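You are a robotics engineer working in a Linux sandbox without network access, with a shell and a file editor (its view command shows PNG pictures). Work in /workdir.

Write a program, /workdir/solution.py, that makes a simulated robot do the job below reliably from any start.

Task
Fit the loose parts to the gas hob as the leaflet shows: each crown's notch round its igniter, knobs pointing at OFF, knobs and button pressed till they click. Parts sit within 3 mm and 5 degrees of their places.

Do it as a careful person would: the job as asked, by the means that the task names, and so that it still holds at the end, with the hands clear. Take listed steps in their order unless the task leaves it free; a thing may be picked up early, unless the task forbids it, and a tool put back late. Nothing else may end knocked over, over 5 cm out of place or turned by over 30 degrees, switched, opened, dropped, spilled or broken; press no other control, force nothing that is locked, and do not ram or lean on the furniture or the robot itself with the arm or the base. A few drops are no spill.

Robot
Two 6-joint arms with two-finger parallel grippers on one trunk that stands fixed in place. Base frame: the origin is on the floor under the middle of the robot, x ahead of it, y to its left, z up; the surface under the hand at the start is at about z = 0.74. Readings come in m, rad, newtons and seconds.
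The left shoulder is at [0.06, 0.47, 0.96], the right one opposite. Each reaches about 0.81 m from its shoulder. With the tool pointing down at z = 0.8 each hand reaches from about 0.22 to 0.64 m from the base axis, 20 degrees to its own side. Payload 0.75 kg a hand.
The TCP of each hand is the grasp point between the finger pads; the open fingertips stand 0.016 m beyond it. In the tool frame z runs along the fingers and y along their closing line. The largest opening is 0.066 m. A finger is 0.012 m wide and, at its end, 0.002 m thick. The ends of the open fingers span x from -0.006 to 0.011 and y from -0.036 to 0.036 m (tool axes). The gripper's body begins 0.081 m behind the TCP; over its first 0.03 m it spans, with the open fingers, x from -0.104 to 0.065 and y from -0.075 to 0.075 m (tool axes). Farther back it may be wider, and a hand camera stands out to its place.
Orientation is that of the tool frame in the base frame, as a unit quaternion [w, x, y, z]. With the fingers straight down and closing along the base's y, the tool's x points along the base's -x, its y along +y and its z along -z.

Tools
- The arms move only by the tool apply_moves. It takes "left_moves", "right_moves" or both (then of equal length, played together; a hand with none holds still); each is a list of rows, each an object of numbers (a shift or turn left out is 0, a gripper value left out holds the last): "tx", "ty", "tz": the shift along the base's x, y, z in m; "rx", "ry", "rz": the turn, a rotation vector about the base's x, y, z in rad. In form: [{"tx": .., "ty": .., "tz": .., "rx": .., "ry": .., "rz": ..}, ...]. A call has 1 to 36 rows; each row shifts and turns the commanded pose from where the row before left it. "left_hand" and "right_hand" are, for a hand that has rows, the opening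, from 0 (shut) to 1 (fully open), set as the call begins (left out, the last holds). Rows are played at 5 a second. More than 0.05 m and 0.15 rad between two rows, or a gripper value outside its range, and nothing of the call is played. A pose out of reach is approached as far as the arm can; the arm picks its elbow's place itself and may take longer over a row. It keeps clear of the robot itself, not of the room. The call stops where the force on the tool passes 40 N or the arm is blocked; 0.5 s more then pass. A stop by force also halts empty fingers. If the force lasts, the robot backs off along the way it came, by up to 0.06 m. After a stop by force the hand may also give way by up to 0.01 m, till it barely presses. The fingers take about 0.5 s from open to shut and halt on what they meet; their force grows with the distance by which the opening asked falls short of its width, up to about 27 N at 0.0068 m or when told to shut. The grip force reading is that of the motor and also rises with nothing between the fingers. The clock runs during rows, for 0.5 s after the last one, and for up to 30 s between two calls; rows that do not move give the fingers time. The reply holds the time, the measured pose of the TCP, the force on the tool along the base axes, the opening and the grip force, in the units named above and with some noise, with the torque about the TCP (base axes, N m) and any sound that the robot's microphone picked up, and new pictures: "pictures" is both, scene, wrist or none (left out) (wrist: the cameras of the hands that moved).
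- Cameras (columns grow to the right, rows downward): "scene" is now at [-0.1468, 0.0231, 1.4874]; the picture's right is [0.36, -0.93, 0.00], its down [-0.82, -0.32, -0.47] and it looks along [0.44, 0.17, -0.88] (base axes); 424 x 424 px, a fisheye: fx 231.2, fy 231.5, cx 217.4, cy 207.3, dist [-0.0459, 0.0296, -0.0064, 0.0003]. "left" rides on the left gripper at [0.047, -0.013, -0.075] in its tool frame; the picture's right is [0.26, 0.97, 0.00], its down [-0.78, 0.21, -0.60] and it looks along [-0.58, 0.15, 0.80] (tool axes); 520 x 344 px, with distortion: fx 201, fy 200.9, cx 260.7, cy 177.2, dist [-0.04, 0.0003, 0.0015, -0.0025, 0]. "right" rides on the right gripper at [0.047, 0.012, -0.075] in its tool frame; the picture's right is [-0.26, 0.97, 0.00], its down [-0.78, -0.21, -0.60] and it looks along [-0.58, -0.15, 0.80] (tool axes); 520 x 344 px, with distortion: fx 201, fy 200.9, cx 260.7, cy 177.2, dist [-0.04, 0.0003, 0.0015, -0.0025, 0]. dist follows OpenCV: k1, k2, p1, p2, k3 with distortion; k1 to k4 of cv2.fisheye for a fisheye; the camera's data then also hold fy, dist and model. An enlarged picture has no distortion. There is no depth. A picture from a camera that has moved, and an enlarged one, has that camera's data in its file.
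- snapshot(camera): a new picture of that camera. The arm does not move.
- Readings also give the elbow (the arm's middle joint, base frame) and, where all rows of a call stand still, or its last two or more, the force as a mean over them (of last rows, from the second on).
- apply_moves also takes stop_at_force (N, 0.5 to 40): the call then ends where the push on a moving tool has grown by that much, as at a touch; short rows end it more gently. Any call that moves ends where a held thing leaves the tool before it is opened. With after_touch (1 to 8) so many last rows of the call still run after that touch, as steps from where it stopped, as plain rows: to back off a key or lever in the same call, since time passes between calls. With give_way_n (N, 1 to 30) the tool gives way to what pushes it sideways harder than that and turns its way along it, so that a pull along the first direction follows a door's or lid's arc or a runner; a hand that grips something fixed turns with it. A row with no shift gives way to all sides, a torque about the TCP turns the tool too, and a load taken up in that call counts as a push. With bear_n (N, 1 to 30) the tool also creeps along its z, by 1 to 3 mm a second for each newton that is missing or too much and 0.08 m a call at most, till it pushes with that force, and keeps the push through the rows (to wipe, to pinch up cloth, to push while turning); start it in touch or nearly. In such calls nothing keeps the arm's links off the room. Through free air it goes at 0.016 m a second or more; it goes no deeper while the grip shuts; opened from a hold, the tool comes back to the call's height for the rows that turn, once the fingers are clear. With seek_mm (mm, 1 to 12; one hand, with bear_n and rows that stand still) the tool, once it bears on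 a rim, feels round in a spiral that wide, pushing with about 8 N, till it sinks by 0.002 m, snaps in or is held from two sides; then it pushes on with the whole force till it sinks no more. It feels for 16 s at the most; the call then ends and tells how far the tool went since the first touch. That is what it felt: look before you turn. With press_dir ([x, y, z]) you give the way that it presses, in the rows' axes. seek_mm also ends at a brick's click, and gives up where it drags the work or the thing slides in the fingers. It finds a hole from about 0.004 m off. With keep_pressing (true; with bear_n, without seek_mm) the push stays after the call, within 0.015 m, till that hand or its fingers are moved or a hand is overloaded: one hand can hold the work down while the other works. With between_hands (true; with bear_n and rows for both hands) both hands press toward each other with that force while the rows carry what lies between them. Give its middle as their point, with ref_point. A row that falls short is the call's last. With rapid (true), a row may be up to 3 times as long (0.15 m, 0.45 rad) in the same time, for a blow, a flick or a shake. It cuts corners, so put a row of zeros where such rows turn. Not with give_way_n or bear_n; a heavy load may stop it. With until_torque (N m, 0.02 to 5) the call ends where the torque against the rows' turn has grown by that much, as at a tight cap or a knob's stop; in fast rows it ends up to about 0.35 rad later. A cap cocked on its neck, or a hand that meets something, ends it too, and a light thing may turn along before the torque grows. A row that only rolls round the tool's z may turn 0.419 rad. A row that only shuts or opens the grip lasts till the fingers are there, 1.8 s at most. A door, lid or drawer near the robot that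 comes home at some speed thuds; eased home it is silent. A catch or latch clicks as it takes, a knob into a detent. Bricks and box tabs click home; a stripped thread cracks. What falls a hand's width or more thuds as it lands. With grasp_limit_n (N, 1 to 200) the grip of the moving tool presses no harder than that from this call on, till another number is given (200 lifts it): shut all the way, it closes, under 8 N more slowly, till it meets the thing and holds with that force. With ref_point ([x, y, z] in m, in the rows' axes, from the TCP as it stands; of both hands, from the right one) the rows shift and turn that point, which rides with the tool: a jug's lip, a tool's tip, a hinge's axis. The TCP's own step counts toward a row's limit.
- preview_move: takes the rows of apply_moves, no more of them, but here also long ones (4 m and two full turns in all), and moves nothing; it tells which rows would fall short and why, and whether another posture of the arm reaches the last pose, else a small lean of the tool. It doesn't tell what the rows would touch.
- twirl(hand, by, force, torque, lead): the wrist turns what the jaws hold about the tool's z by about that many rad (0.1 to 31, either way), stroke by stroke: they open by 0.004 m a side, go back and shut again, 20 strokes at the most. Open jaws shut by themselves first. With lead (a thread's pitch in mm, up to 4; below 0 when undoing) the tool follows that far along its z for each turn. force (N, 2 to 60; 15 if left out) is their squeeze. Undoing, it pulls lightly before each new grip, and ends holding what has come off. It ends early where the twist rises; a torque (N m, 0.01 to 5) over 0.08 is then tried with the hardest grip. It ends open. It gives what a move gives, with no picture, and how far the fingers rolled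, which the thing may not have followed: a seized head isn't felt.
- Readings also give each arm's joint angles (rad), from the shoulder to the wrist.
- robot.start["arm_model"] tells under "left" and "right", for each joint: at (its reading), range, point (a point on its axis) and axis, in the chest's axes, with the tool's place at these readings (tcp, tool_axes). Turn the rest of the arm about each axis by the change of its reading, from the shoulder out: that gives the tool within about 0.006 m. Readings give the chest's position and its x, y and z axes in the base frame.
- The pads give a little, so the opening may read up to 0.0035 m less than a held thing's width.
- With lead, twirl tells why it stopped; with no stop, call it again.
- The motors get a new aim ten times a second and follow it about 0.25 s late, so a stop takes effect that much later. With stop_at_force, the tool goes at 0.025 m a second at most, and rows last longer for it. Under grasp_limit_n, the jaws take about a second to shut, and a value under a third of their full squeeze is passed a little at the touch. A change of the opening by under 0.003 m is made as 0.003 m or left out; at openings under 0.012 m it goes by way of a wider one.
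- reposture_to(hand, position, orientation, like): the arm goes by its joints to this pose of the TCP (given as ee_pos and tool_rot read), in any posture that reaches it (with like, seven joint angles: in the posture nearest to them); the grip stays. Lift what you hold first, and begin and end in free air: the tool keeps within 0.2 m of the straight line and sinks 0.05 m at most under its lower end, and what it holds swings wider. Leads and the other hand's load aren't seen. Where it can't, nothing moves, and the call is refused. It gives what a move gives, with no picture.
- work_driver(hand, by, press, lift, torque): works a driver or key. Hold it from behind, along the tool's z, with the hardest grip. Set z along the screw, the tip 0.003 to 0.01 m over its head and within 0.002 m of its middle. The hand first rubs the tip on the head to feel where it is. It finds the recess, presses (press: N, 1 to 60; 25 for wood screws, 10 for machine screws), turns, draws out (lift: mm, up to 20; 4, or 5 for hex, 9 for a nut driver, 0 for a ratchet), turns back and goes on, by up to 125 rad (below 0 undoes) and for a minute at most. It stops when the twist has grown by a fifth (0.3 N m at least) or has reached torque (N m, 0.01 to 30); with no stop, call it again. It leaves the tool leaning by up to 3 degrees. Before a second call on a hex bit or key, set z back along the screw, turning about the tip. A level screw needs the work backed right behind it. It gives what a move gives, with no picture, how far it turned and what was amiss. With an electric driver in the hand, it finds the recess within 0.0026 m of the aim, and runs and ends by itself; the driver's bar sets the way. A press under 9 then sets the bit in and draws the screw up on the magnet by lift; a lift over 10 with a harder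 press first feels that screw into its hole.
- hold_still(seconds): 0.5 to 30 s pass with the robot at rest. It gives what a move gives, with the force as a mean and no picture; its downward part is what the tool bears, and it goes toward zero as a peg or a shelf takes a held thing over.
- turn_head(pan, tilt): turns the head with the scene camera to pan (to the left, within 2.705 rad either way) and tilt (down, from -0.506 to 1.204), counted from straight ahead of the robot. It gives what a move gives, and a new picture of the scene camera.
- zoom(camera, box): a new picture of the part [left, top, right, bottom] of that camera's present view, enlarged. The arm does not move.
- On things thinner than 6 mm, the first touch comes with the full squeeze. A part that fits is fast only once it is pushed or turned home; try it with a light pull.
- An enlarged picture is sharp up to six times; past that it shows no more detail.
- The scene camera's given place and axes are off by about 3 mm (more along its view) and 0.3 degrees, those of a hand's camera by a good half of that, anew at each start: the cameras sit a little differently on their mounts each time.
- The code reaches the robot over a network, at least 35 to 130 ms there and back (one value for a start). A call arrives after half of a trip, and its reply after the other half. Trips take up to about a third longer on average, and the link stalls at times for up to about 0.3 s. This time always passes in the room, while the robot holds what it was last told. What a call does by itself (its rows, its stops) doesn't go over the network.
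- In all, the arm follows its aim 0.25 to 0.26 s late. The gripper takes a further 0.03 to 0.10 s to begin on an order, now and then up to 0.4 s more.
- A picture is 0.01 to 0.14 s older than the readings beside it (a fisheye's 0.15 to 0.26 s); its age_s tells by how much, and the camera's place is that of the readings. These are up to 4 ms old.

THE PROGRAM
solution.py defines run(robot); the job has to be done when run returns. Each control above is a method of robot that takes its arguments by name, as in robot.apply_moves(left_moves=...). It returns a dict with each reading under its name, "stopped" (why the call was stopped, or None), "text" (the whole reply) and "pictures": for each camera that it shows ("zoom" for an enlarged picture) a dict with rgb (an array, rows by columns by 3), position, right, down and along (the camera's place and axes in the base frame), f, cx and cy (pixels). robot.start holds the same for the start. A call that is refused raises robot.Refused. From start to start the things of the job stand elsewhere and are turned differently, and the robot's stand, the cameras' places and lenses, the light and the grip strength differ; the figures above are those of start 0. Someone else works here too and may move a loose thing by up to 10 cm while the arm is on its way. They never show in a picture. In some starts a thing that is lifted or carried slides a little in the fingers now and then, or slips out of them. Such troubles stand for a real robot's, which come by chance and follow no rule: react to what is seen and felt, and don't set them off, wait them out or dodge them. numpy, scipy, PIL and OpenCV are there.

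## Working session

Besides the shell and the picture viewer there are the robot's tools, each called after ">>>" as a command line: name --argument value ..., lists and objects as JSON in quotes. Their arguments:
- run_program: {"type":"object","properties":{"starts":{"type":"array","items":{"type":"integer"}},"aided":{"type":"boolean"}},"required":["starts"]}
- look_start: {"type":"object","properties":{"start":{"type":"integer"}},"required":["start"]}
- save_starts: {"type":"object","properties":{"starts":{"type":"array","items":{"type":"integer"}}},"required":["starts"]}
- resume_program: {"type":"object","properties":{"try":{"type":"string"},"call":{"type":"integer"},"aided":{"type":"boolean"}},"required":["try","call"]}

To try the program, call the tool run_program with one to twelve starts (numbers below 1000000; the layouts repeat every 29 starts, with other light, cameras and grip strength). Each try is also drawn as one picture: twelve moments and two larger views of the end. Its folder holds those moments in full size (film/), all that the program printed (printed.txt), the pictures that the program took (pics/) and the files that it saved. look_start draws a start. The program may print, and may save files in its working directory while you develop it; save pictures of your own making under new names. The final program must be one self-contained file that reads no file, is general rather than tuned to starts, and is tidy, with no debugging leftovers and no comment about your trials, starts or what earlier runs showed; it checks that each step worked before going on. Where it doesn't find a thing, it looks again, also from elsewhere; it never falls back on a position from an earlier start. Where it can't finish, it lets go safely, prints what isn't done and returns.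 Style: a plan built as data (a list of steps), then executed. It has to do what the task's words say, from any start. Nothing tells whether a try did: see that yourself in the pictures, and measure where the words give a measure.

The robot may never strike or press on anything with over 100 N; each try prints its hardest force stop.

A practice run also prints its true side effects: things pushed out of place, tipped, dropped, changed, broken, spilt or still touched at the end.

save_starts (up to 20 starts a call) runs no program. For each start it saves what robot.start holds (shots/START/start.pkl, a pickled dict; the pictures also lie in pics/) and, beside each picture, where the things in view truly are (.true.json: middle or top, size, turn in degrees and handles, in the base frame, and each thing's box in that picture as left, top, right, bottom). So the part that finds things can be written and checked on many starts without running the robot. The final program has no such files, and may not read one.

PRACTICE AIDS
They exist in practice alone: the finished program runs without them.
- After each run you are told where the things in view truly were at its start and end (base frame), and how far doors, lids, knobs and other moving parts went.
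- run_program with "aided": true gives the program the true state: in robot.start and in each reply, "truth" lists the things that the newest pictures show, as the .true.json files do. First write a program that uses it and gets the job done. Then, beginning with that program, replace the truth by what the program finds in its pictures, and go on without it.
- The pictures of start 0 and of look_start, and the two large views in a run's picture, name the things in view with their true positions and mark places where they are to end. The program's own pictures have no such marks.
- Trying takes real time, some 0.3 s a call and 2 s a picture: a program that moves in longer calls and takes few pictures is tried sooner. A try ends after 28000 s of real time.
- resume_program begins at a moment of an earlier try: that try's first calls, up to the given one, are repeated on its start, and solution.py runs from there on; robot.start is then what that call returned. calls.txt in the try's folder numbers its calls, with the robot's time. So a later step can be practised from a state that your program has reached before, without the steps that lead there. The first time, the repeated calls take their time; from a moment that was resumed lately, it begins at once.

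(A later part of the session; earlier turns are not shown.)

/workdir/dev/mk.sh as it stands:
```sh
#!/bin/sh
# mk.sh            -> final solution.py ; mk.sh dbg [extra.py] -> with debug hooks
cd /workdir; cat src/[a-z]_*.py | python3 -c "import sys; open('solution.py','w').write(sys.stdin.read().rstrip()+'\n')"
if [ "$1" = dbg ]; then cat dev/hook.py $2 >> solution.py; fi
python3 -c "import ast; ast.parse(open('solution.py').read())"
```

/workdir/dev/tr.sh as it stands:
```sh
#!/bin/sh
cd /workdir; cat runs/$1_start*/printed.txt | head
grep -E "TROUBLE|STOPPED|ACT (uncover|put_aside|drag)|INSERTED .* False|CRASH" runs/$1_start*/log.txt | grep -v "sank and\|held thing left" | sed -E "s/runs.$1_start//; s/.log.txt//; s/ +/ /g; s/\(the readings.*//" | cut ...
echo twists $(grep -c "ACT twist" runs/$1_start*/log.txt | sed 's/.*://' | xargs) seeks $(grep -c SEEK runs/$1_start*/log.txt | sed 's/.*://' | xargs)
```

>>> run_program --starts '[185,214,243,272,195,224]'

```text
start 185: the program ran to its end; ended at 1528 s after 981 calls; force stops 0; side effects: none; picture: runs/055_start185/film.png
truly, at the start (base frame, m): medium burner crown middle [0.616, 0.102, 0.751], turned 174.0 degrees; medium burner cap middle [0.386, -0.2, 0.746], turned -30.0 degrees; pan support middle [0.362, 0.788, 0.763], turned -110.0 degrees; medium burner crown middle [0.309, 0.034, 0.751], turned -149.0 degrees; medium burner cap middle [0.572, -0.092, 0.746], turned 145.0 degrees; pan support middle [0.684, 0.854, 0.763], turned -159.0 degrees; small burner crown middle [0.423, 0.025, 0.751], turned -121.0 degrees; small burner cap middle [0.469, -0.066, 0.746], turned -129.0 degrees; pan support middle [0.379, 1.002, 0.763], turned 175.0 degrees; hob knob middle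 [0.285, -0.182, 0.752], turned 105.0 degrees; hob knob middle [0.28, -0.059, 0.752], turned -123.0 degrees; hob knob middle [0.566, -0.204, 0.752], turned 124.0 degrees; gas hob middle [0.44, 0.4, 0.773], turned -90.0 degrees
truly, at the end (base frame, m): medium burner crown middle [0.528, 0.265, 0.798], turned -90.0 degrees; medium burner cap middle [0.53, 0.544, 0.81], turned 45.0 degrees; pan support middle [0.528, 0.265, 0.809], turned 180.0 degrees; medium burner crown middle [0.529, 0.545, 0.798], turned -90.0 degrees; medium burner cap middle [0.528, 0.266, 0.81], turned -155.0 degrees; pan support middle [0.528, 0.545, 0.809], turned 90.0 degrees; small burner crown middle [0.353, 0.46, 0.798], turned -90.0 degrees; small burner cap middle [0.352, 0.46, 0.81], turned -68.0 degrees; pan support middle [0.353, 0.459, 0.809], turned -90.0 degrees; hob knob middle [0.302, 0.26, 0.801], turned -91.0 degrees; hob knob middle [0.302, 0.315, 0.801], turned -89.0 degrees; hob knob middle [0.302, 0.205, 0.801], turned -90.0 degrees; spark button cap middle [0.385, 0.205, 0.797], turned -137.0 degrees; gas hob middle [0.44, 0.4, 0.773], turned -90.0 degrees

start 214: the program ran to its end; ended at 1392 s after 910 calls; force stops 0; side effects: none; picture: runs/055_start214/film.png
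truly, at the start (base frame, m): medium burner crown middle [0.616, 0.102, 0.751], turned 174.0 degrees; medium burner cap middle [0.386, -0.2, 0.746], turned -30.0 degrees; pan support middle [0.362, 0.788, 0.763], turned -110.0 degrees; medium burner crown middle [0.309, 0.034, 0.751], turned -149.0 degrees; medium burner cap middle [0.572, -0.092, 0.746], turned 145.0 degrees; pan support middle [0.684, 0.854, 0.763], turned -159.0 degrees; small burner crown middle [0.423, 0.025, 0.751], turned -121.0 degrees; small burner cap middle [0.469, -0.066, 0.746], turned -129.0 degrees; pan support middle [0.379, 1.002, 0.763], turned 175.0 degrees; hob knob middle [0.285, -0.182, 0.752], turned 105.0 degrees; hob knob middle [0.28, -0.059, 0.752], turned -123.0 degrees; hob knob middle [0.566, -0.204, 0.752], turned 124.0 degrees; gas hob middle [0.44, 0.4, 0.773], turned -90.0 degrees
truly, at the end (base frame, m): medium burner crown middle [0.528, 0.266, 0.798], turned -90.0 degrees; medium burner cap middle [0.529, 0.547, 0.81], turned 78.0 degrees; pan support middle [0.528, 0.264, 0.809], turned 180.0 degrees; medium burner crown middle [0.529, 0.546, 0.798], turned -90.0 degrees; medium burner cap middle [0.527, 0.265, 0.81], turned -170.0 degrees; pan support middle [0.528, 0.545, 0.809], turned 90.0 degrees; small burner crown middle [0.352, 0.461, 0.798], turned -90.0 degrees; small burner cap middle [0.352, 0.462, 0.81], turned -23.0 degrees; pan support middle [0.351, 0.46, 0.809], turned -90.0 degrees; hob knob middle [0.302, 0.26, 0.801], turned -91.0 degrees; hob knob middle [0.302, 0.315, 0.801], turned -90.0 degrees; hob knob middle [0.302, 0.205, 0.801], turned -92.0 degrees; spark button cap middle [0.385, 0.205, 0.797], turned -136.0 degrees; gas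 hob middle [0.44, 0.4, 0.773], turned -90.0 degrees

start 243: the program ran to its end; ended at 1307 s after 899 calls; force stops 0; side effects: none; picture: runs/055_start243/film.png
truly, at the start (base frame, m): medium burner crown middle [0.616, 0.102, 0.751], turned 174.0 degrees; medium burner cap middle [0.386, -0.2, 0.746], turned -30.0 degrees; pan support middle [0.362, 0.788, 0.763], turned -110.0 degrees; medium burner crown middle [0.309, 0.034, 0.751], turned -149.0 degrees; medium burner cap middle [0.572, -0.092, 0.746], turned 145.0 degrees; pan support middle [0.684, 0.854, 0.763], turned -159.0 degrees; small burner crown middle [0.423, 0.025, 0.751], turned -121.0 degrees; small burner cap middle [0.469, -0.066, 0.746], turned -129.0 degrees; pan support middle [0.379, 1.002, 0.763], turned 175.0 degrees; hob knob middle [0.285, -0.182, 0.752], turned 105.0 degrees; hob knob middle [0.28, -0.059, 0.752], turned -123.0 degrees; hob knob middle [0.566, -0.204, 0.752], turned 124.0 degrees; gas hob middle [0.44, 0.4, 0.773], turned -90.0 degrees
truly, at the end (base frame, m): medium burner crown middle [0.528, 0.266, 0.798], turned -89.0 degrees; medium burner cap middle [0.529, 0.544, 0.81], turned -59.0 degrees; pan support middle [0.528, 0.264, 0.809], turned 180.0 degrees; medium burner crown middle [0.529, 0.545, 0.798], turned -90.0 degrees; medium burner cap middle [0.528, 0.266, 0.81], turned -166.0 degrees; pan support middle [0.528, 0.545, 0.809], turned 90.0 degrees; small burner crown middle [0.351, 0.46, 0.798], turned -88.0 degrees; small burner cap middle [0.351, 0.46, 0.81], turned -58.0 degrees; pan support middle [0.351, 0.461, 0.809], turned -90.0 degrees; hob knob middle [0.302, 0.26, 0.801], turned -91.0 degrees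; hob knob middle [0.302, 0.315, 0.801], turned -90.0 degrees; hob knob middle [0.302, 0.205, 0.801], turned -90.0 degrees; spark button cap middle [0.385, 0.205, 0.797], turned -129.0 degrees; gas hob middle [0.44, 0.4, 0.773], turned -90.0 degrees

start 272: the program ran to its end; ended at 1378 s after 910 calls; force stops 0; side effects: none; picture: runs/055_start272/film.png
truly, at the start (base frame, m): medium burner crown middle [0.616, 0.102, 0.751], turned 174.0 degrees; medium burner cap middle [0.386, -0.2, 0.746], turned -30.0 degrees; pan support middle [0.362, 0.788, 0.763], turned -110.0 degrees; medium burner crown middle [0.309, 0.034, 0.751], turned -149.0 degrees; medium burner cap middle [0.572, -0.092, 0.746], turned 145.0 degrees; pan support middle [0.684, 0.854, 0.763], turned -159.0 degrees; small burner crown middle [0.423, 0.025, 0.751], turned -121.0 degrees; small burner cap middle [0.469, -0.066, 0.746], turned -129.0 degrees; pan support middle [0.379, 1.002, 0.763], turned 175.0 degrees; hob knob middle [0.285, -0.182, 0.752], turned 105.0 degrees; hob knob middle [0.28, -0.059, 0.752], turned -123.0 degrees; hob knob middle [0.566, -0.204, 0.752], turned 124.0 degrees; spark button cap middle [0.547, 0.047, 0.748], turned -62.0 degrees; gas hob middle [0.44, 0.4, 0.773], turned -90.0 degrees
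truly, at the end (base frame, m): medium burner crown middle [0.529, 0.265, 0.798], turned -90.0 degrees; medium burner cap middle [0.527, 0.545, 0.81], turned -44.0 degrees; pan support middle [0.527, 0.266, 0.809], turned -180.0 degrees; medium burner crown middle [0.527, 0.545, 0.798], turned -90.0 degrees; medium burner cap middle [0.529, 0.265, 0.81], turned -80.0 degrees; pan support middle [0.529, 0.545, 0.809], turned 90.0 degrees; small burner crown middle [0.352, 0.46, 0.798], turned -92.0 degrees; small burner cap middle [0.352, 0.46, 0.81], turned -69.0 degrees; pan support middle [0.353, 0.46, 0.809], turned -90.0 degrees; hob knob middle [0.302, 0.26, 0.801], turned -90.0 degrees; hob knob middle [0.302, 0.315, 0.801], turned -91.0 degrees; hob knob middle [0.302, 0.205, 0.801], turned -90.0 degrees; spark button cap middle [0.385, 0.205, 0.797], turned -137.0 degrees; gas hob middle [0.44, 0.4, 0.773], turned -90.0 degrees

start 195: the program ran to its end; ended at 1382 s after 939 calls; force stops 0; side effects: none; picture: runs/055_start195/film.png
truly, at the start (base frame, m): medium burner crown middle [0.565, 0.032, 0.751], turned -97.0 degrees; medium burner cap middle [0.36, -0.07, 0.746], turned -93.0 degrees; pan support middle [0.401, 0.708, 0.763], turned -95.0 degrees; medium burner crown middle [0.31, 0.03, 0.751], turned -140.0 degrees; medium burner cap middle [0.678, -0.142, 0.746], turned 154.0 degrees; pan support middle [0.581, 0.7, 0.763], turned -84.0 degrees; small burner crown middle [0.47, -0.016, 0.751], turned -91.0 degrees; small burner cap middle [0.478, -0.107, 0.746], turned -107.0 degrees; pan support middle [0.608, 0.911, 0.763], turned -40.0 degrees; hob knob middle [0.278, -0.167, 0.752], turned -122.0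 degrees; hob knob middle [0.371, -0.276, 0.752], turned 47.0 degrees; hob knob middle [0.382, -0.182, 0.752], turned -173.0 degrees; spark button cap middle [0.432, -0.162, 0.748], turned -6.0 degrees; gas hob middle [0.44, 0.35, 0.773], turned -90.0 degrees
truly, at the end (base frame, m): medium burner crown middle [0.528, 0.215, 0.798], turned -90.0 degrees; medium burner cap middle [0.528, 0.495, 0.81], turned -94.0 degrees; pan support middle [0.529, 0.215, 0.809], turned -180.0 degrees; medium burner crown middle [0.527, 0.495, 0.798], turned -90.0 degrees; medium burner cap middle [0.528, 0.215, 0.81], turned 170.0 degrees; pan support middle [0.351, 0.41, 0.809], turned 180.0 degrees; small burner crown middle [0.352, 0.411, 0.798], turned -91.0 degrees; small burner cap middle [0.353, 0.411, 0.81], turned -47.0 degrees; pan support middle [0.529, 0.495, 0.809], turned 0.0 degrees; hob knob middle [0.302, 0.21, 0.801], turned -90.0 degrees; hob knob middle [0.302, 0.155, 0.801], turned -92.0 degrees; hob knob middle [0.302, 0.265, 0.801], turned -90.0 degrees; spark button cap middle [0.385, 0.155, 0.797], turned 9.0 degrees; gas hob middle [0.44, 0.35, 0.773], turned -90.0 degrees

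start 224: the program ran to its end; ended at 1308 s after 933 calls; force stops 0; side effects: none; picture: runs/055_start224/film.png
truly, at the start (base frame, m): medium burner crown middle [0.565, 0.032, 0.751], turned -97.0 degrees; medium burner cap middle [0.36, -0.07, 0.746], turned -93.0 degrees; pan support middle [0.401, 0.708, 0.763], turned -95.0 degrees; medium burner crown middle [0.31, 0.03, 0.751], turned -140.0 degrees; medium burner cap middle [0.678, -0.142, 0.746], turned 154.0 degrees; pan support middle [0.581, 0.7, 0.763], turned -84.0 degrees; small burner crown middle [0.47, -0.016, 0.751], turned -91.0 degrees; small burner cap middle [0.478, -0.107, 0.746], turned -107.0 degrees; hob knob middle [0.278, -0.167, 0.752], turned -122.0 degrees; hob knob middle [0.371, -0.276, 0.752], turned 47.0 degrees; hob knob middle [0.382, -0.182, 0.752], turned -173.0 degrees; spark button cap middle [0.432, -0.162, 0.748], turned -6.0 degrees; gas hob middle [0.44, 0.35, 0.773], turned -90.0 degrees
truly, at the end (base frame, m): medium burner crown middle [0.528, 0.214, 0.798], turned -91.0 degrees; medium burner cap middle [0.527, 0.495, 0.81], turned -4.0 degrees; pan support middle [0.529, 0.214, 0.809], turned 180.0 degrees; medium burner crown middle [0.528, 0.496, 0.798], turned -88.0 degrees; medium burner cap middle [0.528, 0.214, 0.81], turned -86.0 degrees; pan support middle [0.352, 0.409, 0.809], turned -180.0 degrees; small burner crown middle [0.352, 0.41, 0.798], turned -90.0 degrees; small burner cap middle [0.352, 0.41, 0.81], turned -62.0 degrees; pan support middle [0.528, 0.495, 0.809], turned -90.0 degrees; hob knob middle [0.302, 0.21, 0.801], turned -92.0 degrees; hob knob middle [0.302, 0.155, 0.801], turned -89.0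 degrees; hob knob middle [0.302, 0.265, 0.801], turned -90.0 degrees; spark button cap middle [0.385, 0.155, 0.797], turned 52.0 degrees; gas hob middle [0.44, 0.35, 0.773], turned -90.0 degrees
```

```bash
cd /workdir; sh dev/tr.sh 055; echo; for r in runs/055_*; do echo $r; grep -E "LEG .*pan support|ACT drag" $r/log.txt | tail -4 | sed -E 's/ +/ /g; s/ to \[[^]]*\]//' | cut -c1-150; done; sh dev/mk.sh dbg dev/x_far.py
```

```text
185: 166 TROUBLE the fingers missed the medium crown
185: 168 TROUBLE the medium crown isn't where it was
185: 186 ACT drag cost 49.6
185: 596 ACT drag cost 2.6
185: 840 INSERTED right knob False [0.2 0.3 4.6 10.0 5.1 -2.5]
214: 511 ACT drag cost 2.7
224: 111 INSERTED front crown False [-2.7 3.2 4.6 8.3 7.5 8.3]
224: 114 TROUBLE the small crown has slid too far in the fingers
224: 115 ACT put_aside
224: 357 TROUBLE the medium cap has slid too far in the fingers
224: 358 ACT put_aside
243: 90 TROUBLE the part slipped out of the fingers
243: 91 TROUBLE the medium crown isn't where it was
243: 511 ACT drag cost 2.7
272: 524 ACT drag cost 2.7
twists 2 1 1 1 0 1 seeks 1 1 1 2 1 1

runs/055_start185
 563 LEG left pan support from [-59.4 597.7 -44.0 -0.2 0.2 39.8] final cost 1.0 tilt 10 q [-1.07 0.91 1.03 0.08 1.05 2.76]
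 596 ACT drag cost 2.6
 596 LEG left pan support from [241.6 453.6 -45.5 0.0 0.0 -23.5] relay cost 2.6 tilt 47 q [-0.35 1.05 0.97 -0.91 0.67 1.37]
 615 LEG left pan support from [214.1 403.1 -45.5 0.0 0.0 -23.6] final cost 3.8 tilt 40 q [-0.34 1.02 0.96 -0.73 0.79 1.28]
runs/055_start195
 433 LEG left pan support from [-39.4 357.6 -41.5 0.3 -0.1 39.6] final cost 0.4 tilt 0 q [-0.58 0.43 1.93 -0.05 0.8 0.11]
 467 LEG left pan support from [142.8 349.3 -41.8 0.5 -0.1 -38.9] final cost 0.6 tilt 1 q [-0.37 0.88 1.06 -0.05 1.21 0.52]
 503 LEG left pan support from [169.5 559.1 -45.5 0.0 0.0 4.9] relay cost 7.9 tilt 40 q [-0.84 1.02 0.97 0.67 0.77 -1.2 ]
 534 LEG left pan support from [14.5 500.0 -45.5 0.0 0.0 0.0] final cost 0.4 tilt 0 q [-0.78 0.82 1.2 -0.05 1.14 -0.79]
runs/055_start214
 477 LEG left pan support from [-61.9 602.7 -43.3 0.1 -0.1 40.0] final cost 1.1 tilt 10 q [-1.07 0.92 1. 0.08 1.06 2.75]
 511 ACT drag cost 2.7
 511 LEG left pan support from [242.4 453.7 -45.5 0.0 0.0 -23.4] relay cost 2.7 tilt 47 q [-0.35 1.05 0.96 -0.91 0.67 1.36]
 526 LEG left pan support from [216.2 406.4 -45.5 0.0 0.0 -23.7] final cost 3.9 tilt 40 q [-0.34 1.04 0.93 -0.72 0.8 1.26]
runs/055_start224
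 415 LEG left pan support from [-39.3 359.1 -42.2 0.2 -0.0 39.4] final cost 0.4 tilt 0 q [-0.58 0.43 1.92 -0.05 0.81 0.11]
 455 LEG left pan support from [138.9 352.3 -42.4 0.3 0.2 -39.1] final cost 0.6 tilt 0 q [-0.38 0.88 1.07 -0.05 1.21 0.52]
 495 LEG left pan support from [164.4 562.4 -41.9 0.4 0.0 5.0] final cost 4.7 tilt 47 q [-0.84 1.05 0.96 0.86 0.72 -1.35]
runs/055_start243
 476 LEG left pan support from [-59.2 602.7 -43.2 -0.2 -0.1 39.9] final cost 1.1 tilt 10 q [-1.07 0.93 0.99 0.08 1.07 2.76]
 511 ACT drag cost 2.7
 511 LEG left pan support from [243.7 452.0 -45.5 0.0 0.0 -23.5] relay cost 2.7 tilt 47 q [-0.35 1.05 0.96 -0.91 0.68 1.36]
 531 LEG left pan support from [213.0 401.2 -45.5 0.0 0.0 -23.3] final cost 3.7 tilt 40 q [-0.34 1.02 0.96 -0.73 0.8 1.29]
runs/055_start272
 482 LEG left pan support from [-59.5 601.9 -43.2 -0.2 0.0 39.6] final cost 1.1 tilt 10 q [-1.07 0.92 1. 0.08 1.07 2.76]
 524 ACT drag cost 2.7
 524 LEG left pan support from [243.4 452.3 -45.5 0.0 0.0 -23.7] relay cost 2.7 tilt 47 q [-0.35 1.05 0.96 -0.91 0.68 1.36]
 545 LEG left pan support from [217.3 401.3 -45.5 0.0 0.0 -23.8] final cost 3.8 tilt 40 q [-0.33 1.04 0.93 -0.72 0.81 1.27]
```

```bash
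cd /workdir; ls; cat dev/x_far.py; cat dev/mk.sh; wc -l src/*.py solution.py
```

```text
dev
pics
runs
shots
solution.py
src
src_bak1
src_bak2
src_bak3
src_bak4
src_bak5
src_bak6
src_bak7
src_bak8
src_bak9
start0
tools
view


def _run(robot):
    job = Job(robot); job.survey(); room = job.room; arm = job.arms[1]
    for step in (CROWN_STEPS[0], CROWN_STEPS[2], CAP_STEPS[0], STEPS[-2], STEPS[-1]):
        try:
            part = job.part_for(step); kind = part.kind
            job.examine(part)
            best = None
            for yaw in np.arange(-0.2, 0.7, 0.05):
                d = about_z(yaw)[:, 0]
                for r in np.arange(0.752, 0.72, -0.002):
                    p = arm.kinematics.shoulder + r * d; p[2] = TABLE
                    room.parts.remove(part); ghost = Part(kind, pose(p), True)
                    leg = choose_drag([arm], room, ghost); room.parts.append(part)
                    if leg.cost < 9: break
                if leg.cost < 9 and (best is None or leg.cost - 100 * r < best[0]): best = (leg.cost - 100 * r, r, leg, ghost)
            _, r, leg, ghost = best
            near = upright(leg.goal, TABLE); terrain = Terrain(room, without=part)
            pick = grasp_costs(arm, kind, part.place, terrain, kind.approach); there = grasp_costs(arm, kind, near, terrain, kind.release)
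            tilt = np.argmin(pick.min(0) + there.min(0)); k = np.argmin(pick[:, tilt]); goal = turned(near, kind.turns()[np.argmin(there[:, tilt])] - kind.turns()[k])
            LOG('FAR', kind.name, r, leg.cost, pick[k, tilt], there[:, tilt].min())
            l = Leg(arm, part, kind.grasps[k, tilt], goal, False, 5)
            job.take(l); job.lift(); job.travel(arm, job.over(goal, 37 * MM)); job.line_up(l, 12 * MM); job.set_down(goal)
            job.examine(part)
            end = leg.goal @ leg.grasp
            job.take(Leg(arm, part, inverse(part.place) @ shifted(end, part.place[:3, 3] - near[:3, 3]), goal, False, 5))
            arm.settle(shifted(ghost.place @ leg.grasp, mm(0, 0, 1) + 2 * MM * arm.inward(near)), 2 * MM, 2 * MM)
            part.place = upright(arm.tool @ job.held.grip, TABLE)
            job.let_go(arm, kind.approach); job.examine(part)
            LOG('FAR lies at', norm((part.place[:3, 3] - arm.kinematics.shoulder)[:2]))
        except Trouble as e:
            LOG('FAR failed')
        job.do(step)
    job.withdraw()
#!/bin/sh
# mk.sh            -> final solution.py ; mk.sh dbg [extra.py] -> with debug hooks
cd /workdir; cat src/[a-z]_*.py | python3 -c "import sys; open('solution.py','w').write(sys.stdin.read().rstrip()+'\n')"
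if [ "$1" = dbg ]; then cat dev/hook.py $2 >> solution.py; fi
python3 -c "import ast; ast.parse(open('solution.py').read())"
   129 src/a_head.py
    77 src/b_picture.py
   230 src/c_edges.py
    61 src/d_gripper.py
    54 src/e_arm.py
    68 src/f_hob.py
   424 src/g_parts.py
   293 src/h_arm.py
   314 src/i_room.py
    52 src/j_plan.py
    74 src/k_move.py
   243 src/l_find.py
   339 src/m_job.py
  2518 solution.py
  4876 total
```

>>> run_program --starts '[8]'

```text
start 8: the program ran to its end; ended at 1660 s after 823 calls; force stops 0; side effects: gh knob1 on the floor; picture: runs/056_start8/film.png
truly, at the start (base frame, m): medium burner crown middle [0.577, -0.031, 0.751], turned -36.0 degrees; medium burner cap middle [0.482, -0.131, 0.746], turned 178.0 degrees; pan support middle [0.369, 0.687, 0.763], turned 162.0 degrees; medium burner crown middle [0.361, -0.073, 0.751], turned 23.0 degrees; medium burner cap middle [0.617, -0.133, 0.746], turned 100.0 degrees; pan support middle [0.604, 0.656, 0.763], turned -108.0 degrees; small burner crown middle [0.468, -0.013, 0.751], turned -50.0 degrees; small burner cap middle [0.347, -0.311, 0.746], turned -120.0 degrees; pan support middle [0.541, 0.898, 0.763], turned -142.0 degrees; hob knob middle [0.344, -0.195, 0.752], turned -23.0 degrees; hob knob middle [0.5, -0.233, 0.752], turned -139.0 degrees; hob knob middle [0.633, -0.298, 0.752], turned -21.0 degrees; spark button cap middle [0.281, -0.139, 0.748], turned 179.0 degrees; gas hob middle [0.49, 0.3, 0.773], turned -90.0 degrees
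truly, at the end (base frame, m): medium burner crown middle [0.579, 0.165, 0.798], turned -87.0 degrees; medium burner cap middle [0.578, 0.445, 0.81], turned -63.0 degrees; pan support middle [0.369, 0.687, 0.763], turned 162.0 degrees; medium burner crown middle [0.577, 0.445, 0.798], turned -91.0 degrees; medium burner cap middle [0.617, -0.133, 0.746], turned 100.0 degrees; pan support middle [0.604, 0.656, 0.763], turned -108.0 degrees; small burner crown middle [0.468, -0.013, 0.751], turned -50.0 degrees; small burner cap middle [0.347, -0.311, 0.746], turned -120.0 degrees; pan support middle [0.541, 0.898, 0.763], turned -142.0 degrees; hob knob middle [0.352, 0.105, 0.801], turned -89.0 degrees; hob knob middle [0.633, -0.298, 0.752], turned -21.0 degrees; spark button cap middle [0.435, 0.105, 0.797], turned 92.0 degrees; gas hob middle [0.49, 0.3, 0.773], turned -90.0 degrees
```

```bash
cd /workdir; cat runs/056_start8/printed.txt | tail -20; grep -nE "FAR|ACT|TROUBLE" runs/056_start8/log.txt | cut -c1-200 | tail -120
```

```text
1337: 688  ACT drag cost 6.1
1338: 688  ACT drag cost inf
1339: 688  ACT drag cost inf
1340: 688  ACT drag cost inf
1341: 688  ACT drag cost inf
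1342: 688  ACT drag cost inf
1343: 688  ACT drag cost 6.1
1344: 688  ACT drag cost inf
1345: 688  ACT drag cost inf
1346: 688  ACT drag cost inf
1347: 688  ACT drag cost inf
1348: 688  ACT drag cost inf
1349: 688  ACT drag cost 6.1
1350: 688  ACT drag cost inf
1351: 688  ACT drag cost inf
1352: 688  ACT drag cost inf
1353: 688  ACT drag cost inf
1354: 688  ACT drag cost inf
1355: 688  ACT drag cost 5.7
1356: 688  ACT drag cost inf
1357: 688  ACT drag cost inf
1358: 688  ACT drag cost inf
1359: 688  ACT drag cost inf
1360: 688  ACT drag cost inf
1361: 688  ACT drag cost 19.2
1362: 688  ACT drag cost 7.0
1363: 688  ACT drag cost inf
1364: 688  ACT drag cost inf
1365: 688  ACT drag cost inf
1366: 688  ACT drag cost inf
1367: 688  ACT drag cost inf
1368: 688  ACT drag cost 19.5
1369: 688  ACT drag cost 19.0
1370: 688  ACT drag cost 18.5
1371: 688  ACT drag cost 17.5
1372: 688  ACT drag cost 17.0
1373: 688  ACT drag cost 16.9
1374: 688  ACT drag cost 11.8
1375: 688  ACT drag cost 11.3
1376: 688  ACT drag cost 10.8
1377: 688  ACT drag cost 9.9
1378: 688  ACT drag cost 9.3
1379: 688  ACT drag cost 9.1
1380: 688  ACT drag cost inf
1381: 688  ACT drag cost inf
1382: 688  ACT drag cost inf
1383: 688  ACT drag cost inf
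1384: 688  ACT drag cost 19.8
1385: 688  ACT drag cost 19.2
1386: 688  ACT drag cost 7.1
1387: 688  ACT drag cost inf
1388: 688  ACT drag cost inf
1389: 688  ACT drag cost inf
1390: 688  ACT drag cost inf
1391: 688  ACT drag cost 6.2
1392: 688  ACT drag cost inf
1393: 688  ACT drag cost inf
1394: 688  ACT drag cost inf
1395: 688  ACT drag cost inf
1396: 688  ACT drag cost 6.2
1397: 688  ACT drag cost inf
1398: 688  ACT drag cost inf
1399: 688  ACT drag cost inf
1400: 688  ACT drag cost inf
1401: 688  ACT drag cost 21.3
1402: 688  ACT drag cost 20.9
1403: 688  ACT drag cost 20.4
1404: 688  ACT drag cost 19.3
1405: 688  ACT drag cost 18.9
1406: 688  ACT drag cost 19.6
1407: 688  ACT drag cost 19.3
1408: 688  ACT drag cost 18.8
1409: 688  ACT drag cost 18.8
1410: 688  ACT drag cost 18.8
1411: 688  ACT drag cost 18.7
1412: 688  ACT drag cost 18.7
1413: 688  ACT drag cost 18.7
1414: 688  ACT drag cost inf
1415: 688  ACT drag cost inf
1416: 688  ACT drag cost inf
1417: 688  ACT drag cost inf
1418: 688  ACT drag cost 30.0
1419: 688  ACT drag cost 29.8
1420: 688  ACT drag cost 29.4
1421: 688  ACT drag cost 28.0
1422: 688  ACT drag cost 27.8
1423: 688  ACT drag cost 27.4
1424: 688  ACT drag cost 26.9
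1425: 688  ACT drag cost 26.9
1426: 688  ACT drag cost 26.8
1427: 688  ACT drag cost 26.8
1428: 688  ACT drag cost 26.8
1429: 688  ACT drag cost 26.7
1430: 688  ACT drag cost 26.8
1431: 688  ACT drag cost inf
1432: 688  ACT drag cost inf
1433: 688  ACT drag cost inf
1434: 688  ACT drag cost inf
1435: 688  ACT drag cost 21.4
1436: 688  ACT drag cost 20.9
1437: 688  ACT drag cost 20.4
1438: 688  ACT drag cost 18.8
1439: 688  ACT drag cost 17.1
1440: 688  ACT drag cost 19.5
1441: 688  ACT drag cost 19.1
1442: 688  ACT drag cost 18.7
1443: 688  ACT drag cost 18.8
1444: 688  ACT drag cost 18.8
1445: 688  ACT drag cost 18.7
1446: 688  ACT drag cost 18.7
1447: 688  ACT drag cost 18.7
1448: 688  ACT drag cost inf
1449: 688  ACT drag cost inf
1450: 688  ACT drag cost inf
1451: 688  ACT drag cost inf
1452: 688  ACT drag cost 6.2
1453: 688  FAR spark button 0.742 5.655800893941482 1.0547351874292286 1.5219376144950483
1505: 743  FAR lies at 0.73930042030768
1507: 743   ACT drag cost 5.1
1575: 804   ACT press_home
```

View /workdir/runs/056_start8/film.png

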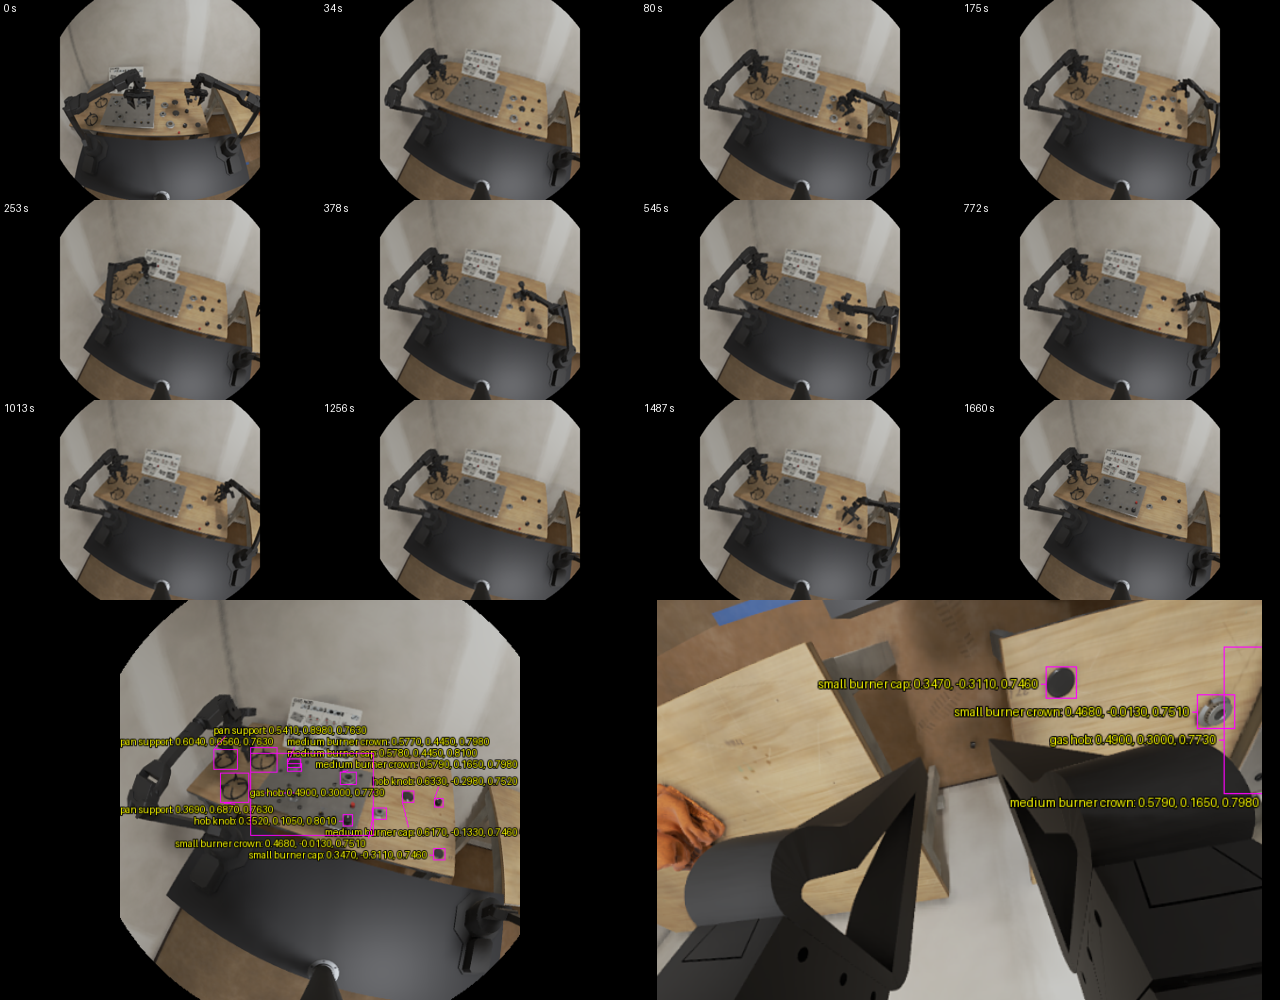

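```bash
cd /workdir; grep -nE "FAR|ACT|TROUBLE" runs/056_start8/log.txt | grep -vE "ACT drag cost (inf|[0-9.]+)$" | cut -c1-200 ; echo; grep -n "FAR" runs/056_start8/log.txt; cat dev/lg.sh
```

```text
61:  32   ACT find
162:  35  FAR medium crown 0.752 4.938690808151753 1.055814351240941 1.5240072613304685
200:  69   TROUBLE the medium crown isn't where it was
201:  69  FAR failed
203:  69   ACT find
363: 146  FAR medium crown 0.752 5.010739631147684 1.359918778308749 1.5557783299063592
414: 202  FAR lies at 0.7513465758889978
648: 291  FAR medium cap 0.748 6.422613544671212 1.1808345387763286 1.7171940495234057
705: 342  FAR lies at 0.7435700879808723
950: 427  FAR knob 0.742 5.653853931467223 1.0796403469318867 1.4998777258809168
994: 466   TROUBLE the knob isn't where it was
995: 466  FAR failed
997: 466   ACT find
1265: 661   ACT press_home
1453: 688  FAR spark button 0.742 5.655800893941482 1.0547351874292286 1.5219376144950483
1505: 743  FAR lies at 0.73930042030768
1575: 804   ACT press_home

162:  35  FAR medium crown 0.752 4.938690808151753 1.055814351240941 1.5240072613304685
201:  69  FAR failed
363: 146  FAR medium crown 0.752 5.010739631147684 1.359918778308749 1.5557783299063592
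414: 202  FAR lies at 0.7513465758889978
648: 291  FAR medium cap 0.748 6.422613544671212 1.1808345387763286 1.7171940495234057
705: 342  FAR lies at 0.7435700879808723
950: 427  FAR knob 0.742 5.653853931467223 1.0796403469318867 1.4998777258809168
995: 466  FAR failed
1453: 688  FAR spark button 0.742 5.655800893941482 1.0547351874292286 1.5219376144950483
1505: 743  FAR lies at 0.73930042030768
#!/bin/sh
# lg.sh RUN from to [grep -v pattern]
awk -v a=$2 -v b=$3 '$1>=a && $1<=b' /workdir/runs/$1/log.txt | grep -Ev "${4:-^$}" | sed -E 's/ +/ /g' | cut -c1-${5:-175}
```

```bash
cd /workdir; cat src/m_job.py
```

```text
# ---------------------------------------------------------------- the job

# How a part may have slid and swivelled in the fingers, in the tool's axes.
IN_HAND = np.diag(np.square(np.r_[mm(3, 1, 3), np.array([2, 15, 3]) * DEG]))
# What passes as seated, within the 3 mm and 5 degrees that are allowed; a part that turns freely is set closer.
ABOVE, ASKEW, ASKEW_IF_FREE = 2.3 * MM, 4 * DEG, 2 * DEG
TRIES = 16                # the most actions for one step


class Job(Finder):
    """Handles the parts."""

    def __init__(self, robot):
        super().__init__(robot)
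        self.done = set()
        self.undone = set()       # steps whose parts have just been taken off again
        self.tries = dict.fromkeys(STEPS, 0)
        self.troubles = dict.fromkeys(STEPS, "not seen to be right")
        self.heard = {step: [] for step in STEPS}
        self.misses = []          # arms and tool poses with which a part wasn't seen or got

    @property
    def clicked(self):
        return self.link.sounds[-1:] == ["snap"]

    # Taking and leaving

    def approach(self, leg):
        """Brings the open fingers right above a part, measuring it on the way; gives the height left to its hold."""
        arm, part, planned = leg.arm, leg.part, leg.part.place
        clear = (part.kind.height - part.kind.hold + 16 * MM) * UP
        self.travel(arm, shifted(planned @ leg.grasp @ pose([0, 0, -0.05]), mm(0, 0, 15)), part.kind.approach)
        for keep, above in ((3, 6 * MM), (1, 0)):
            if not self.measure(arm, part, keep):
                self.misses.append((arm, planned @ leg.grasp))
                self.lose(part)
            change = gap(planned, part.place)
            if norm(change[:3]) > 15 * MM or norm(change[3:]) > 12 * DEG:
                raise Trouble(f"the {part.kind.name} lies otherwise than planned for")
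            arm.settle(shifted(part.place @ leg.grasp, clear + above * UP), 2 * MM, 3.5 * MM)
        return clear

    def take(self, leg):
        arm, part, kind = leg.arm, leg.part, leg.part.kind
        clear = self.approach(leg)
        tool = part.place @ leg.grasp
        hold = carry(tool, PAD)
        arm.steer(PAD, hold + clear - mm(0, 0, 5))
        arm.trim(PAD, hold + clear - mm(0, 0, 7), 0.6 * MM)
        for _ in range(3):
            arm.steer(PAD, hold)
            miss = hold - carry(arm.tool, PAD)
            if norm(miss[:2]) < 1.2 * MM and abs(miss[2]) < 1.3 * MM:
                break
            if miss[2] < 0 and arm.wrench[2] > 12:          # the fingers stand on something
                arm.line(shifted(arm.tool, MM * UP))
                break
        arm.grip(0)
        if abs(arm.opening + 1.8 * MM - kind.span(leg.grasp)) > 2.5 * MM:
            self.misses.append((arm, tool))
            self.let_go(arm, kind.approach)
            raise Trouble(f"the fingers missed the {kind.name}")
        grip = inverse(arm.tool) @ part.place
        grip[1, 3] -= carry(grip @ leg.grasp, PAD)[1]       # the fingers have centred it
        self.held = Hold(arm, part, grip)

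    def lift(self):
        """Raises the part in hand. One that lies too far out for that is drawn nearer; one that is stuck is let go."""
        arm, part = self.held.arm, self.held.part
        if self.room.way_out(part).any():
            arm.settle(shifted(arm.tool, self.room.way_out(part) + 2 * MM * UP), 2 * MM, 3 * MM, tries=3)
        before = arm.tool
        for nearer in mm(0, 15, 30) if self.room.stands(part.place) else [0]:
            arm.line(shifted(before, 30 * MM * UP + nearer * arm.inward(before)))
            if arm.tool[2, 3] - before[2, 3] > 10 * MM:
                return
        self.let_go(arm, part.kind.release)
        raise Trouble(f"the {part.kind.name} is stuck")

    def let_go(self, arm, opening):
        arm.line(arm.tool)
        arm.grip(opening)
        self.held = None
        arm.line(shifted(arm.tool, mm(0, 0, 30)))

    def measure_held(self):
        """Finds how the part lies in the fingers, and where they are over the hob."""
        arm, part, grip = self.held.arm, self.held.part, self.held.grip
        part.place = arm.tool @ grip
        close = arm.look(part.surroundings)
        axes = both_axes(arm.mount[:3, :3].T) @ lever(grip[:3, 3] - PAD)
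        fit, _ = part.kind.fit(close, inverse(arm.mount) @ grip, axes @ IN_HAND @ axes.T, 8, part.turn_known)
        if fit.matched < TRACKED:
            raise Trouble(f"the {part.kind.name} doesn't lie in the fingers as it should")
        self.held.grip = arm.mount @ fit.place
        self.place_by_hob(arm, part, close, fit)

    def over(self, goal, height):
        """The tool's pose that holds the part this high over a place."""
        return shifted(goal @ inverse(self.held.grip), height * UP)

    def line_up(self, leg, height):
        """Brings the part in hand right over its goal, making up for how it lies in the fingers."""
        arm, terrain = leg.arm, Terrain(self.room, without=leg.part)
        for _ in range(4):
            self.measure_held()
            if hand_costs(arm, self.over(leg.goal, 0)[None], terrain, leg.part.kind.release) > max(7, leg.cost + 2):
                raise Trouble(f"the {leg.part.kind.name} has slid too far in the fingers")
            miss = gap(arm.tool, self.over(leg.goal, height))
            arm.settle(self.over(leg.goal, height), 1.5 * MM, 2.5 * MM)
            if not leg.final or (norm(miss[:3]) < 5 * MM and norm(miss[3:]) < 2 * DEG):
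                return

    def set_down(self, goal, result=None):
        """Lowers the part in hand on a free spot that it hangs over."""
        arm, part = self.held.arm, self.held.part
        arm.lower(self.held.grip[:3, 3], goal[:3, 3])
        part.place = upright(goal, self.room.floor(goal[:3, 3]))
        if result:
            part.kind, part.place, part.turn_known = result.kind, result.place, result.turn_known
        self.let_go(arm, part.kind.release)

    def put_aside(self):
        """Leaves the part in hand on a free spot nearby, with the hand turned as it is."""
        self.lift()
        arm, part = self.held.arm, self.held.part
        place, terrain = arm.tool @ self.held.grip, Terrain(self.room, without=part)
        goals = free_spots(self.room, part.kind, terrain, [place[:3, 3]])[:150]
        goals[:, :3, :3] = place[:3, :3]
        goals[:, 2, 3] += part.kind.radius * np.sin(lean(place))
        costs = hand_costs(arm, goals @ inverse(self.held.grip), terrain, part.kind.release)
        goal = goals[np.argmin(costs + 5 * norm(goals[:, :3, 3] - place[:3, 3]))]
        self.travel(arm, self.over(goal, 35 * MM))
        arm.settle(self.over(goal, 12 * MM), 2 * MM, 3 * MM)
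        part.turn_known = not part.kind.period
        self.set_down(goal)

    def drag(self, part):
        """Draws a part that is hard to get at nearer, or out from under the plate's rim; tells whether it did."""
        usual = choose_grasp(self.arms, self.room, part, [part.place], part.kind.approach)
        if usual.cost < AWKWARD_COST or part.kind is not part.kind.proper or not self.room.stands(part.place):
            return False
        leg = choose_drag(self.arms, self.room, part)
        if leg.cost > min(usual.cost, HIGHEST_COST):
            return False
        self.take(leg)
        leg.arm.line(self.over(leg.goal, MM), step=5 * MM)
        leg.arm.settle(self.over(leg.goal, MM), 4 * MM, 3 * MM, tries=2)
        part.place = upright(leg.arm.tool @ self.held.grip, part.place[2, 3])
        self.let_go(leg.arm, part.kind.approach)
        return True

    # Fitting

    def insert(self, step, goal):
        """Lowers the part in hand into its seat; tells whether a picture shows that it has gone in."""
        arm, foot, seat = self.held.arm, self.held.grip[:3, 3], goal[:3, 3]
        inside = min(step.depth - 1.2 * MM, 3.5 * MM)
        arm.steer(foot, seat + (step.depth + 3 * MM) * UP)
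        arm.trim(foot, seat + step.depth * UP, 0.4 * MM)
        if arm.lower(foot, seat) > inside:
            arm.feel_for_hole(foot)
        self.measure_held()
        miss = self.held.part.place[:3, 3] - seat
        return miss[2] < inside and norm(miss[:2]) < 3.5 * MM

    def bring(self, step, part, direct=True):
        """Takes a part to its seat, or a leg nearer to it."""
        if not part.turn_known and not self.examine(part):
            self.lose(part)
        if self.drag(part):
            return
        if part.kind is step.kind:
            seat = self.room.hob @ step.seat
            leg = choose_leg(self.arms, self.room, part, seat, self.misses, direct and part.turn_known)
        else:
            leg = choose_tipping(self.arms, self.room, part)
        if leg.cost > HIGHEST_COST:
            self.give_up(part)
        arm, entry = leg.arm, step.entry if leg.final else 12 * MM
        self.take(leg)
        self.lift()
        self.travel(arm, self.over(leg.goal, entry + 25 * MM))
        for _ in range(3):
            self.line_up(leg, entry)
            if not leg.final:
                return self.set_down(leg.goal, leg.result)
            if self.insert(step, leg.goal):
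                return self.let_go(arm, part.kind.release)
            self.lift()
        raise Trouble(f"the {part.kind.name} doesn't go into its seat")

    def uncover(self, step, part):
        """Takes off the uppermost of the parts that lie over a step's own."""
        while step.covers(self.room):
            part = step.covers(self.room)[0]
            step = part.step
        self.done.discard(step)
        self.undone.add(step)
        self.bring(step, part, direct=False)

    def twist(self, step, part):
        """Turns a seated part toward its right heading."""
        def goal():
            return turned(part.place, -np.clip(step.offset(self.room, part)[2], -45 * DEG, 45 * DEG))

        leg = choose_grasp(self.arms, self.room, part, [part.place, goal()], part.kind.approach)
        if leg.cost > HIGHEST_COST:
            return self.bring(step, part)
        self.take(leg)
        self.measure_held()
        leg.arm.settle(self.over(goal(), 0), MM, 2 * MM, tries=3)
        part.place = leg.arm.tool @ self.held.grip
        self.let_go(leg.arm, part.kind.release)

    def press_home(self, step, part):
        """Presses on the top of a seated part with the shut fingers, harder and harder till it clicks."""
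        leg = choose_grasp(self.arms, self.room, part, [part.place], part.kind.approach)
        if leg.cost > HIGHEST_COST:
            raise Trouble(f"no hand can get at the {step.name}")
        arm = leg.arm
        self.approach(leg)
        arm.grip(0)
        arm.trim(TIP, part.top, MM)
        arm.lower(TIP, part.top)
        for force in range(10, 40, 5):
            if self.clicked or norm(carry(arm.tool, TIP) - part.top) > 7 * MM or arm.push(TIP, force)["stopped"]:
                break
        arm.line(shifted(arm.tool, mm(0, 0, 35)))

    # Steps

    def remedy(self, step, part):
        """What has to be done about a part that has been measured at its seat; None if it is right."""
        shift, tilt, yaw = step.offset(self.room, part)
        covered = step.covers(self.room)
        free = not covered and not self.clicked and part.kind is not SUPPORT
        ease = 1.5 if covered or part.kind.clicks else 1
        if norm(shift[:2]) > ease * step.play or abs(shift[2]) > ease * ABOVE or tilt > ease * 3 * DEG:
            return self.uncover if covered else self.bring
        if abs(yaw) > (ASKEW_IF_FREE if free else ASKEW):
            return self.twist if free else self.uncover if covered else self.bring
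        return self.press_home if part.kind.clicks and not self.clicked else None

    def inspect(self, step, part):
        """The remedy for a part at its seat; what looks amiss is looked at from a second side.

        A covered part has passed before and shows little, so it takes both views to reject it.
        """
        remedies = []
        for _ in self.sights(part, slant=0.35):
            remedies.append(self.remedy(step, part))
            if remedies[-1] in (None, self.press_home) or len(remedies) == 2:
                return remedies[-1]
        if step.covers(self.room):
            return None
        return remedies[-1] if remedies else self.lose(part)

    def part_for(self, step):
        """The step's own part, else the free one that is easiest to fit; None if there is none."""
        def effort(part):
            if part.step or step.is_near(self.room, part):
                return 0
            return 1 + choose_leg(self.arms, self.room, part, self.room.hob @ step.seat).cost

        own = [part for part in self.room.parts if part.step is step]
        free = [part for part in self.room.parts if part.kind.proper is step.kind and not (part.step or part.given_up)]
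        part = min(own or free, key=effort, default=None)
        if part:
            part.step = step
        return part

    def recover(self):
        """Frees the hand after a trouble, and looks for a part that has been lost."""
        if self.held:
            arm, part = self.held.arm, self.held.part
            arm.grip(0)
            part.place = arm.tool @ self.held.grip
            if arm.opening < 0.5 * part.kind.width:
                self.held = None
                self.lose(part)
            self.put_aside()
        if self.lost_at is not None:
            self.find(len(self.room.parts) + 1)

    def do(self, step):
        """Works at a step till a picture shows that it is done, or it has been tried often enough."""
        self.link.sounds = self.heard[step]
        self.done.discard(step)
        for part in self.room.parts:
            part.given_up = False
        while self.tries[step] < TRIES:
            try:
                self.recover()
                part = self.part_for(step)
                if not part:
                    self.troubles[step] = f"no {step.kind.name} was found that a hand can get at"
                    return
                action = self.inspect(step, part) if step.is_near(self.room, part) else self.bring
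                if not action:
                    self.done.add(step)
                    return
                action(step, part)
            except SETBACKS as trouble:
                self.troubles[step] = str(trouble)
            self.tries[step] += 1

    def work(self, plan):
        """Goes through the plan, and back in it to any part that had to be taken off again."""
        position = 0
        while position < len(plan):
            step = plan[position]
            if step.after in (None, *(done.name for done in self.done)):
                self.do(step)
            position = min([position + 1, *map(plan.index, self.undone)])
            self.undone.clear()

    def withdraw(self):
        """Puts down what is still in hand and takes both hands out of the way."""
        for _ in range(3):
            try:
                if self.held:
                    self.recover()
                return self.park()
            except SETBACKS as trouble:
                print(f"While withdrawing: {trouble}")


def run(robot):
    job = Job(robot)
    try:
        job.survey()
        job.work(PLAN)
    except SETBACKS as trouble:
        print(f"Stopped: {trouble}")
    job.withdraw()
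    for step in STEPS:
        if step not in job.done:
            print(f"Not done: {step.name} ({job.troubles[step]})")
```

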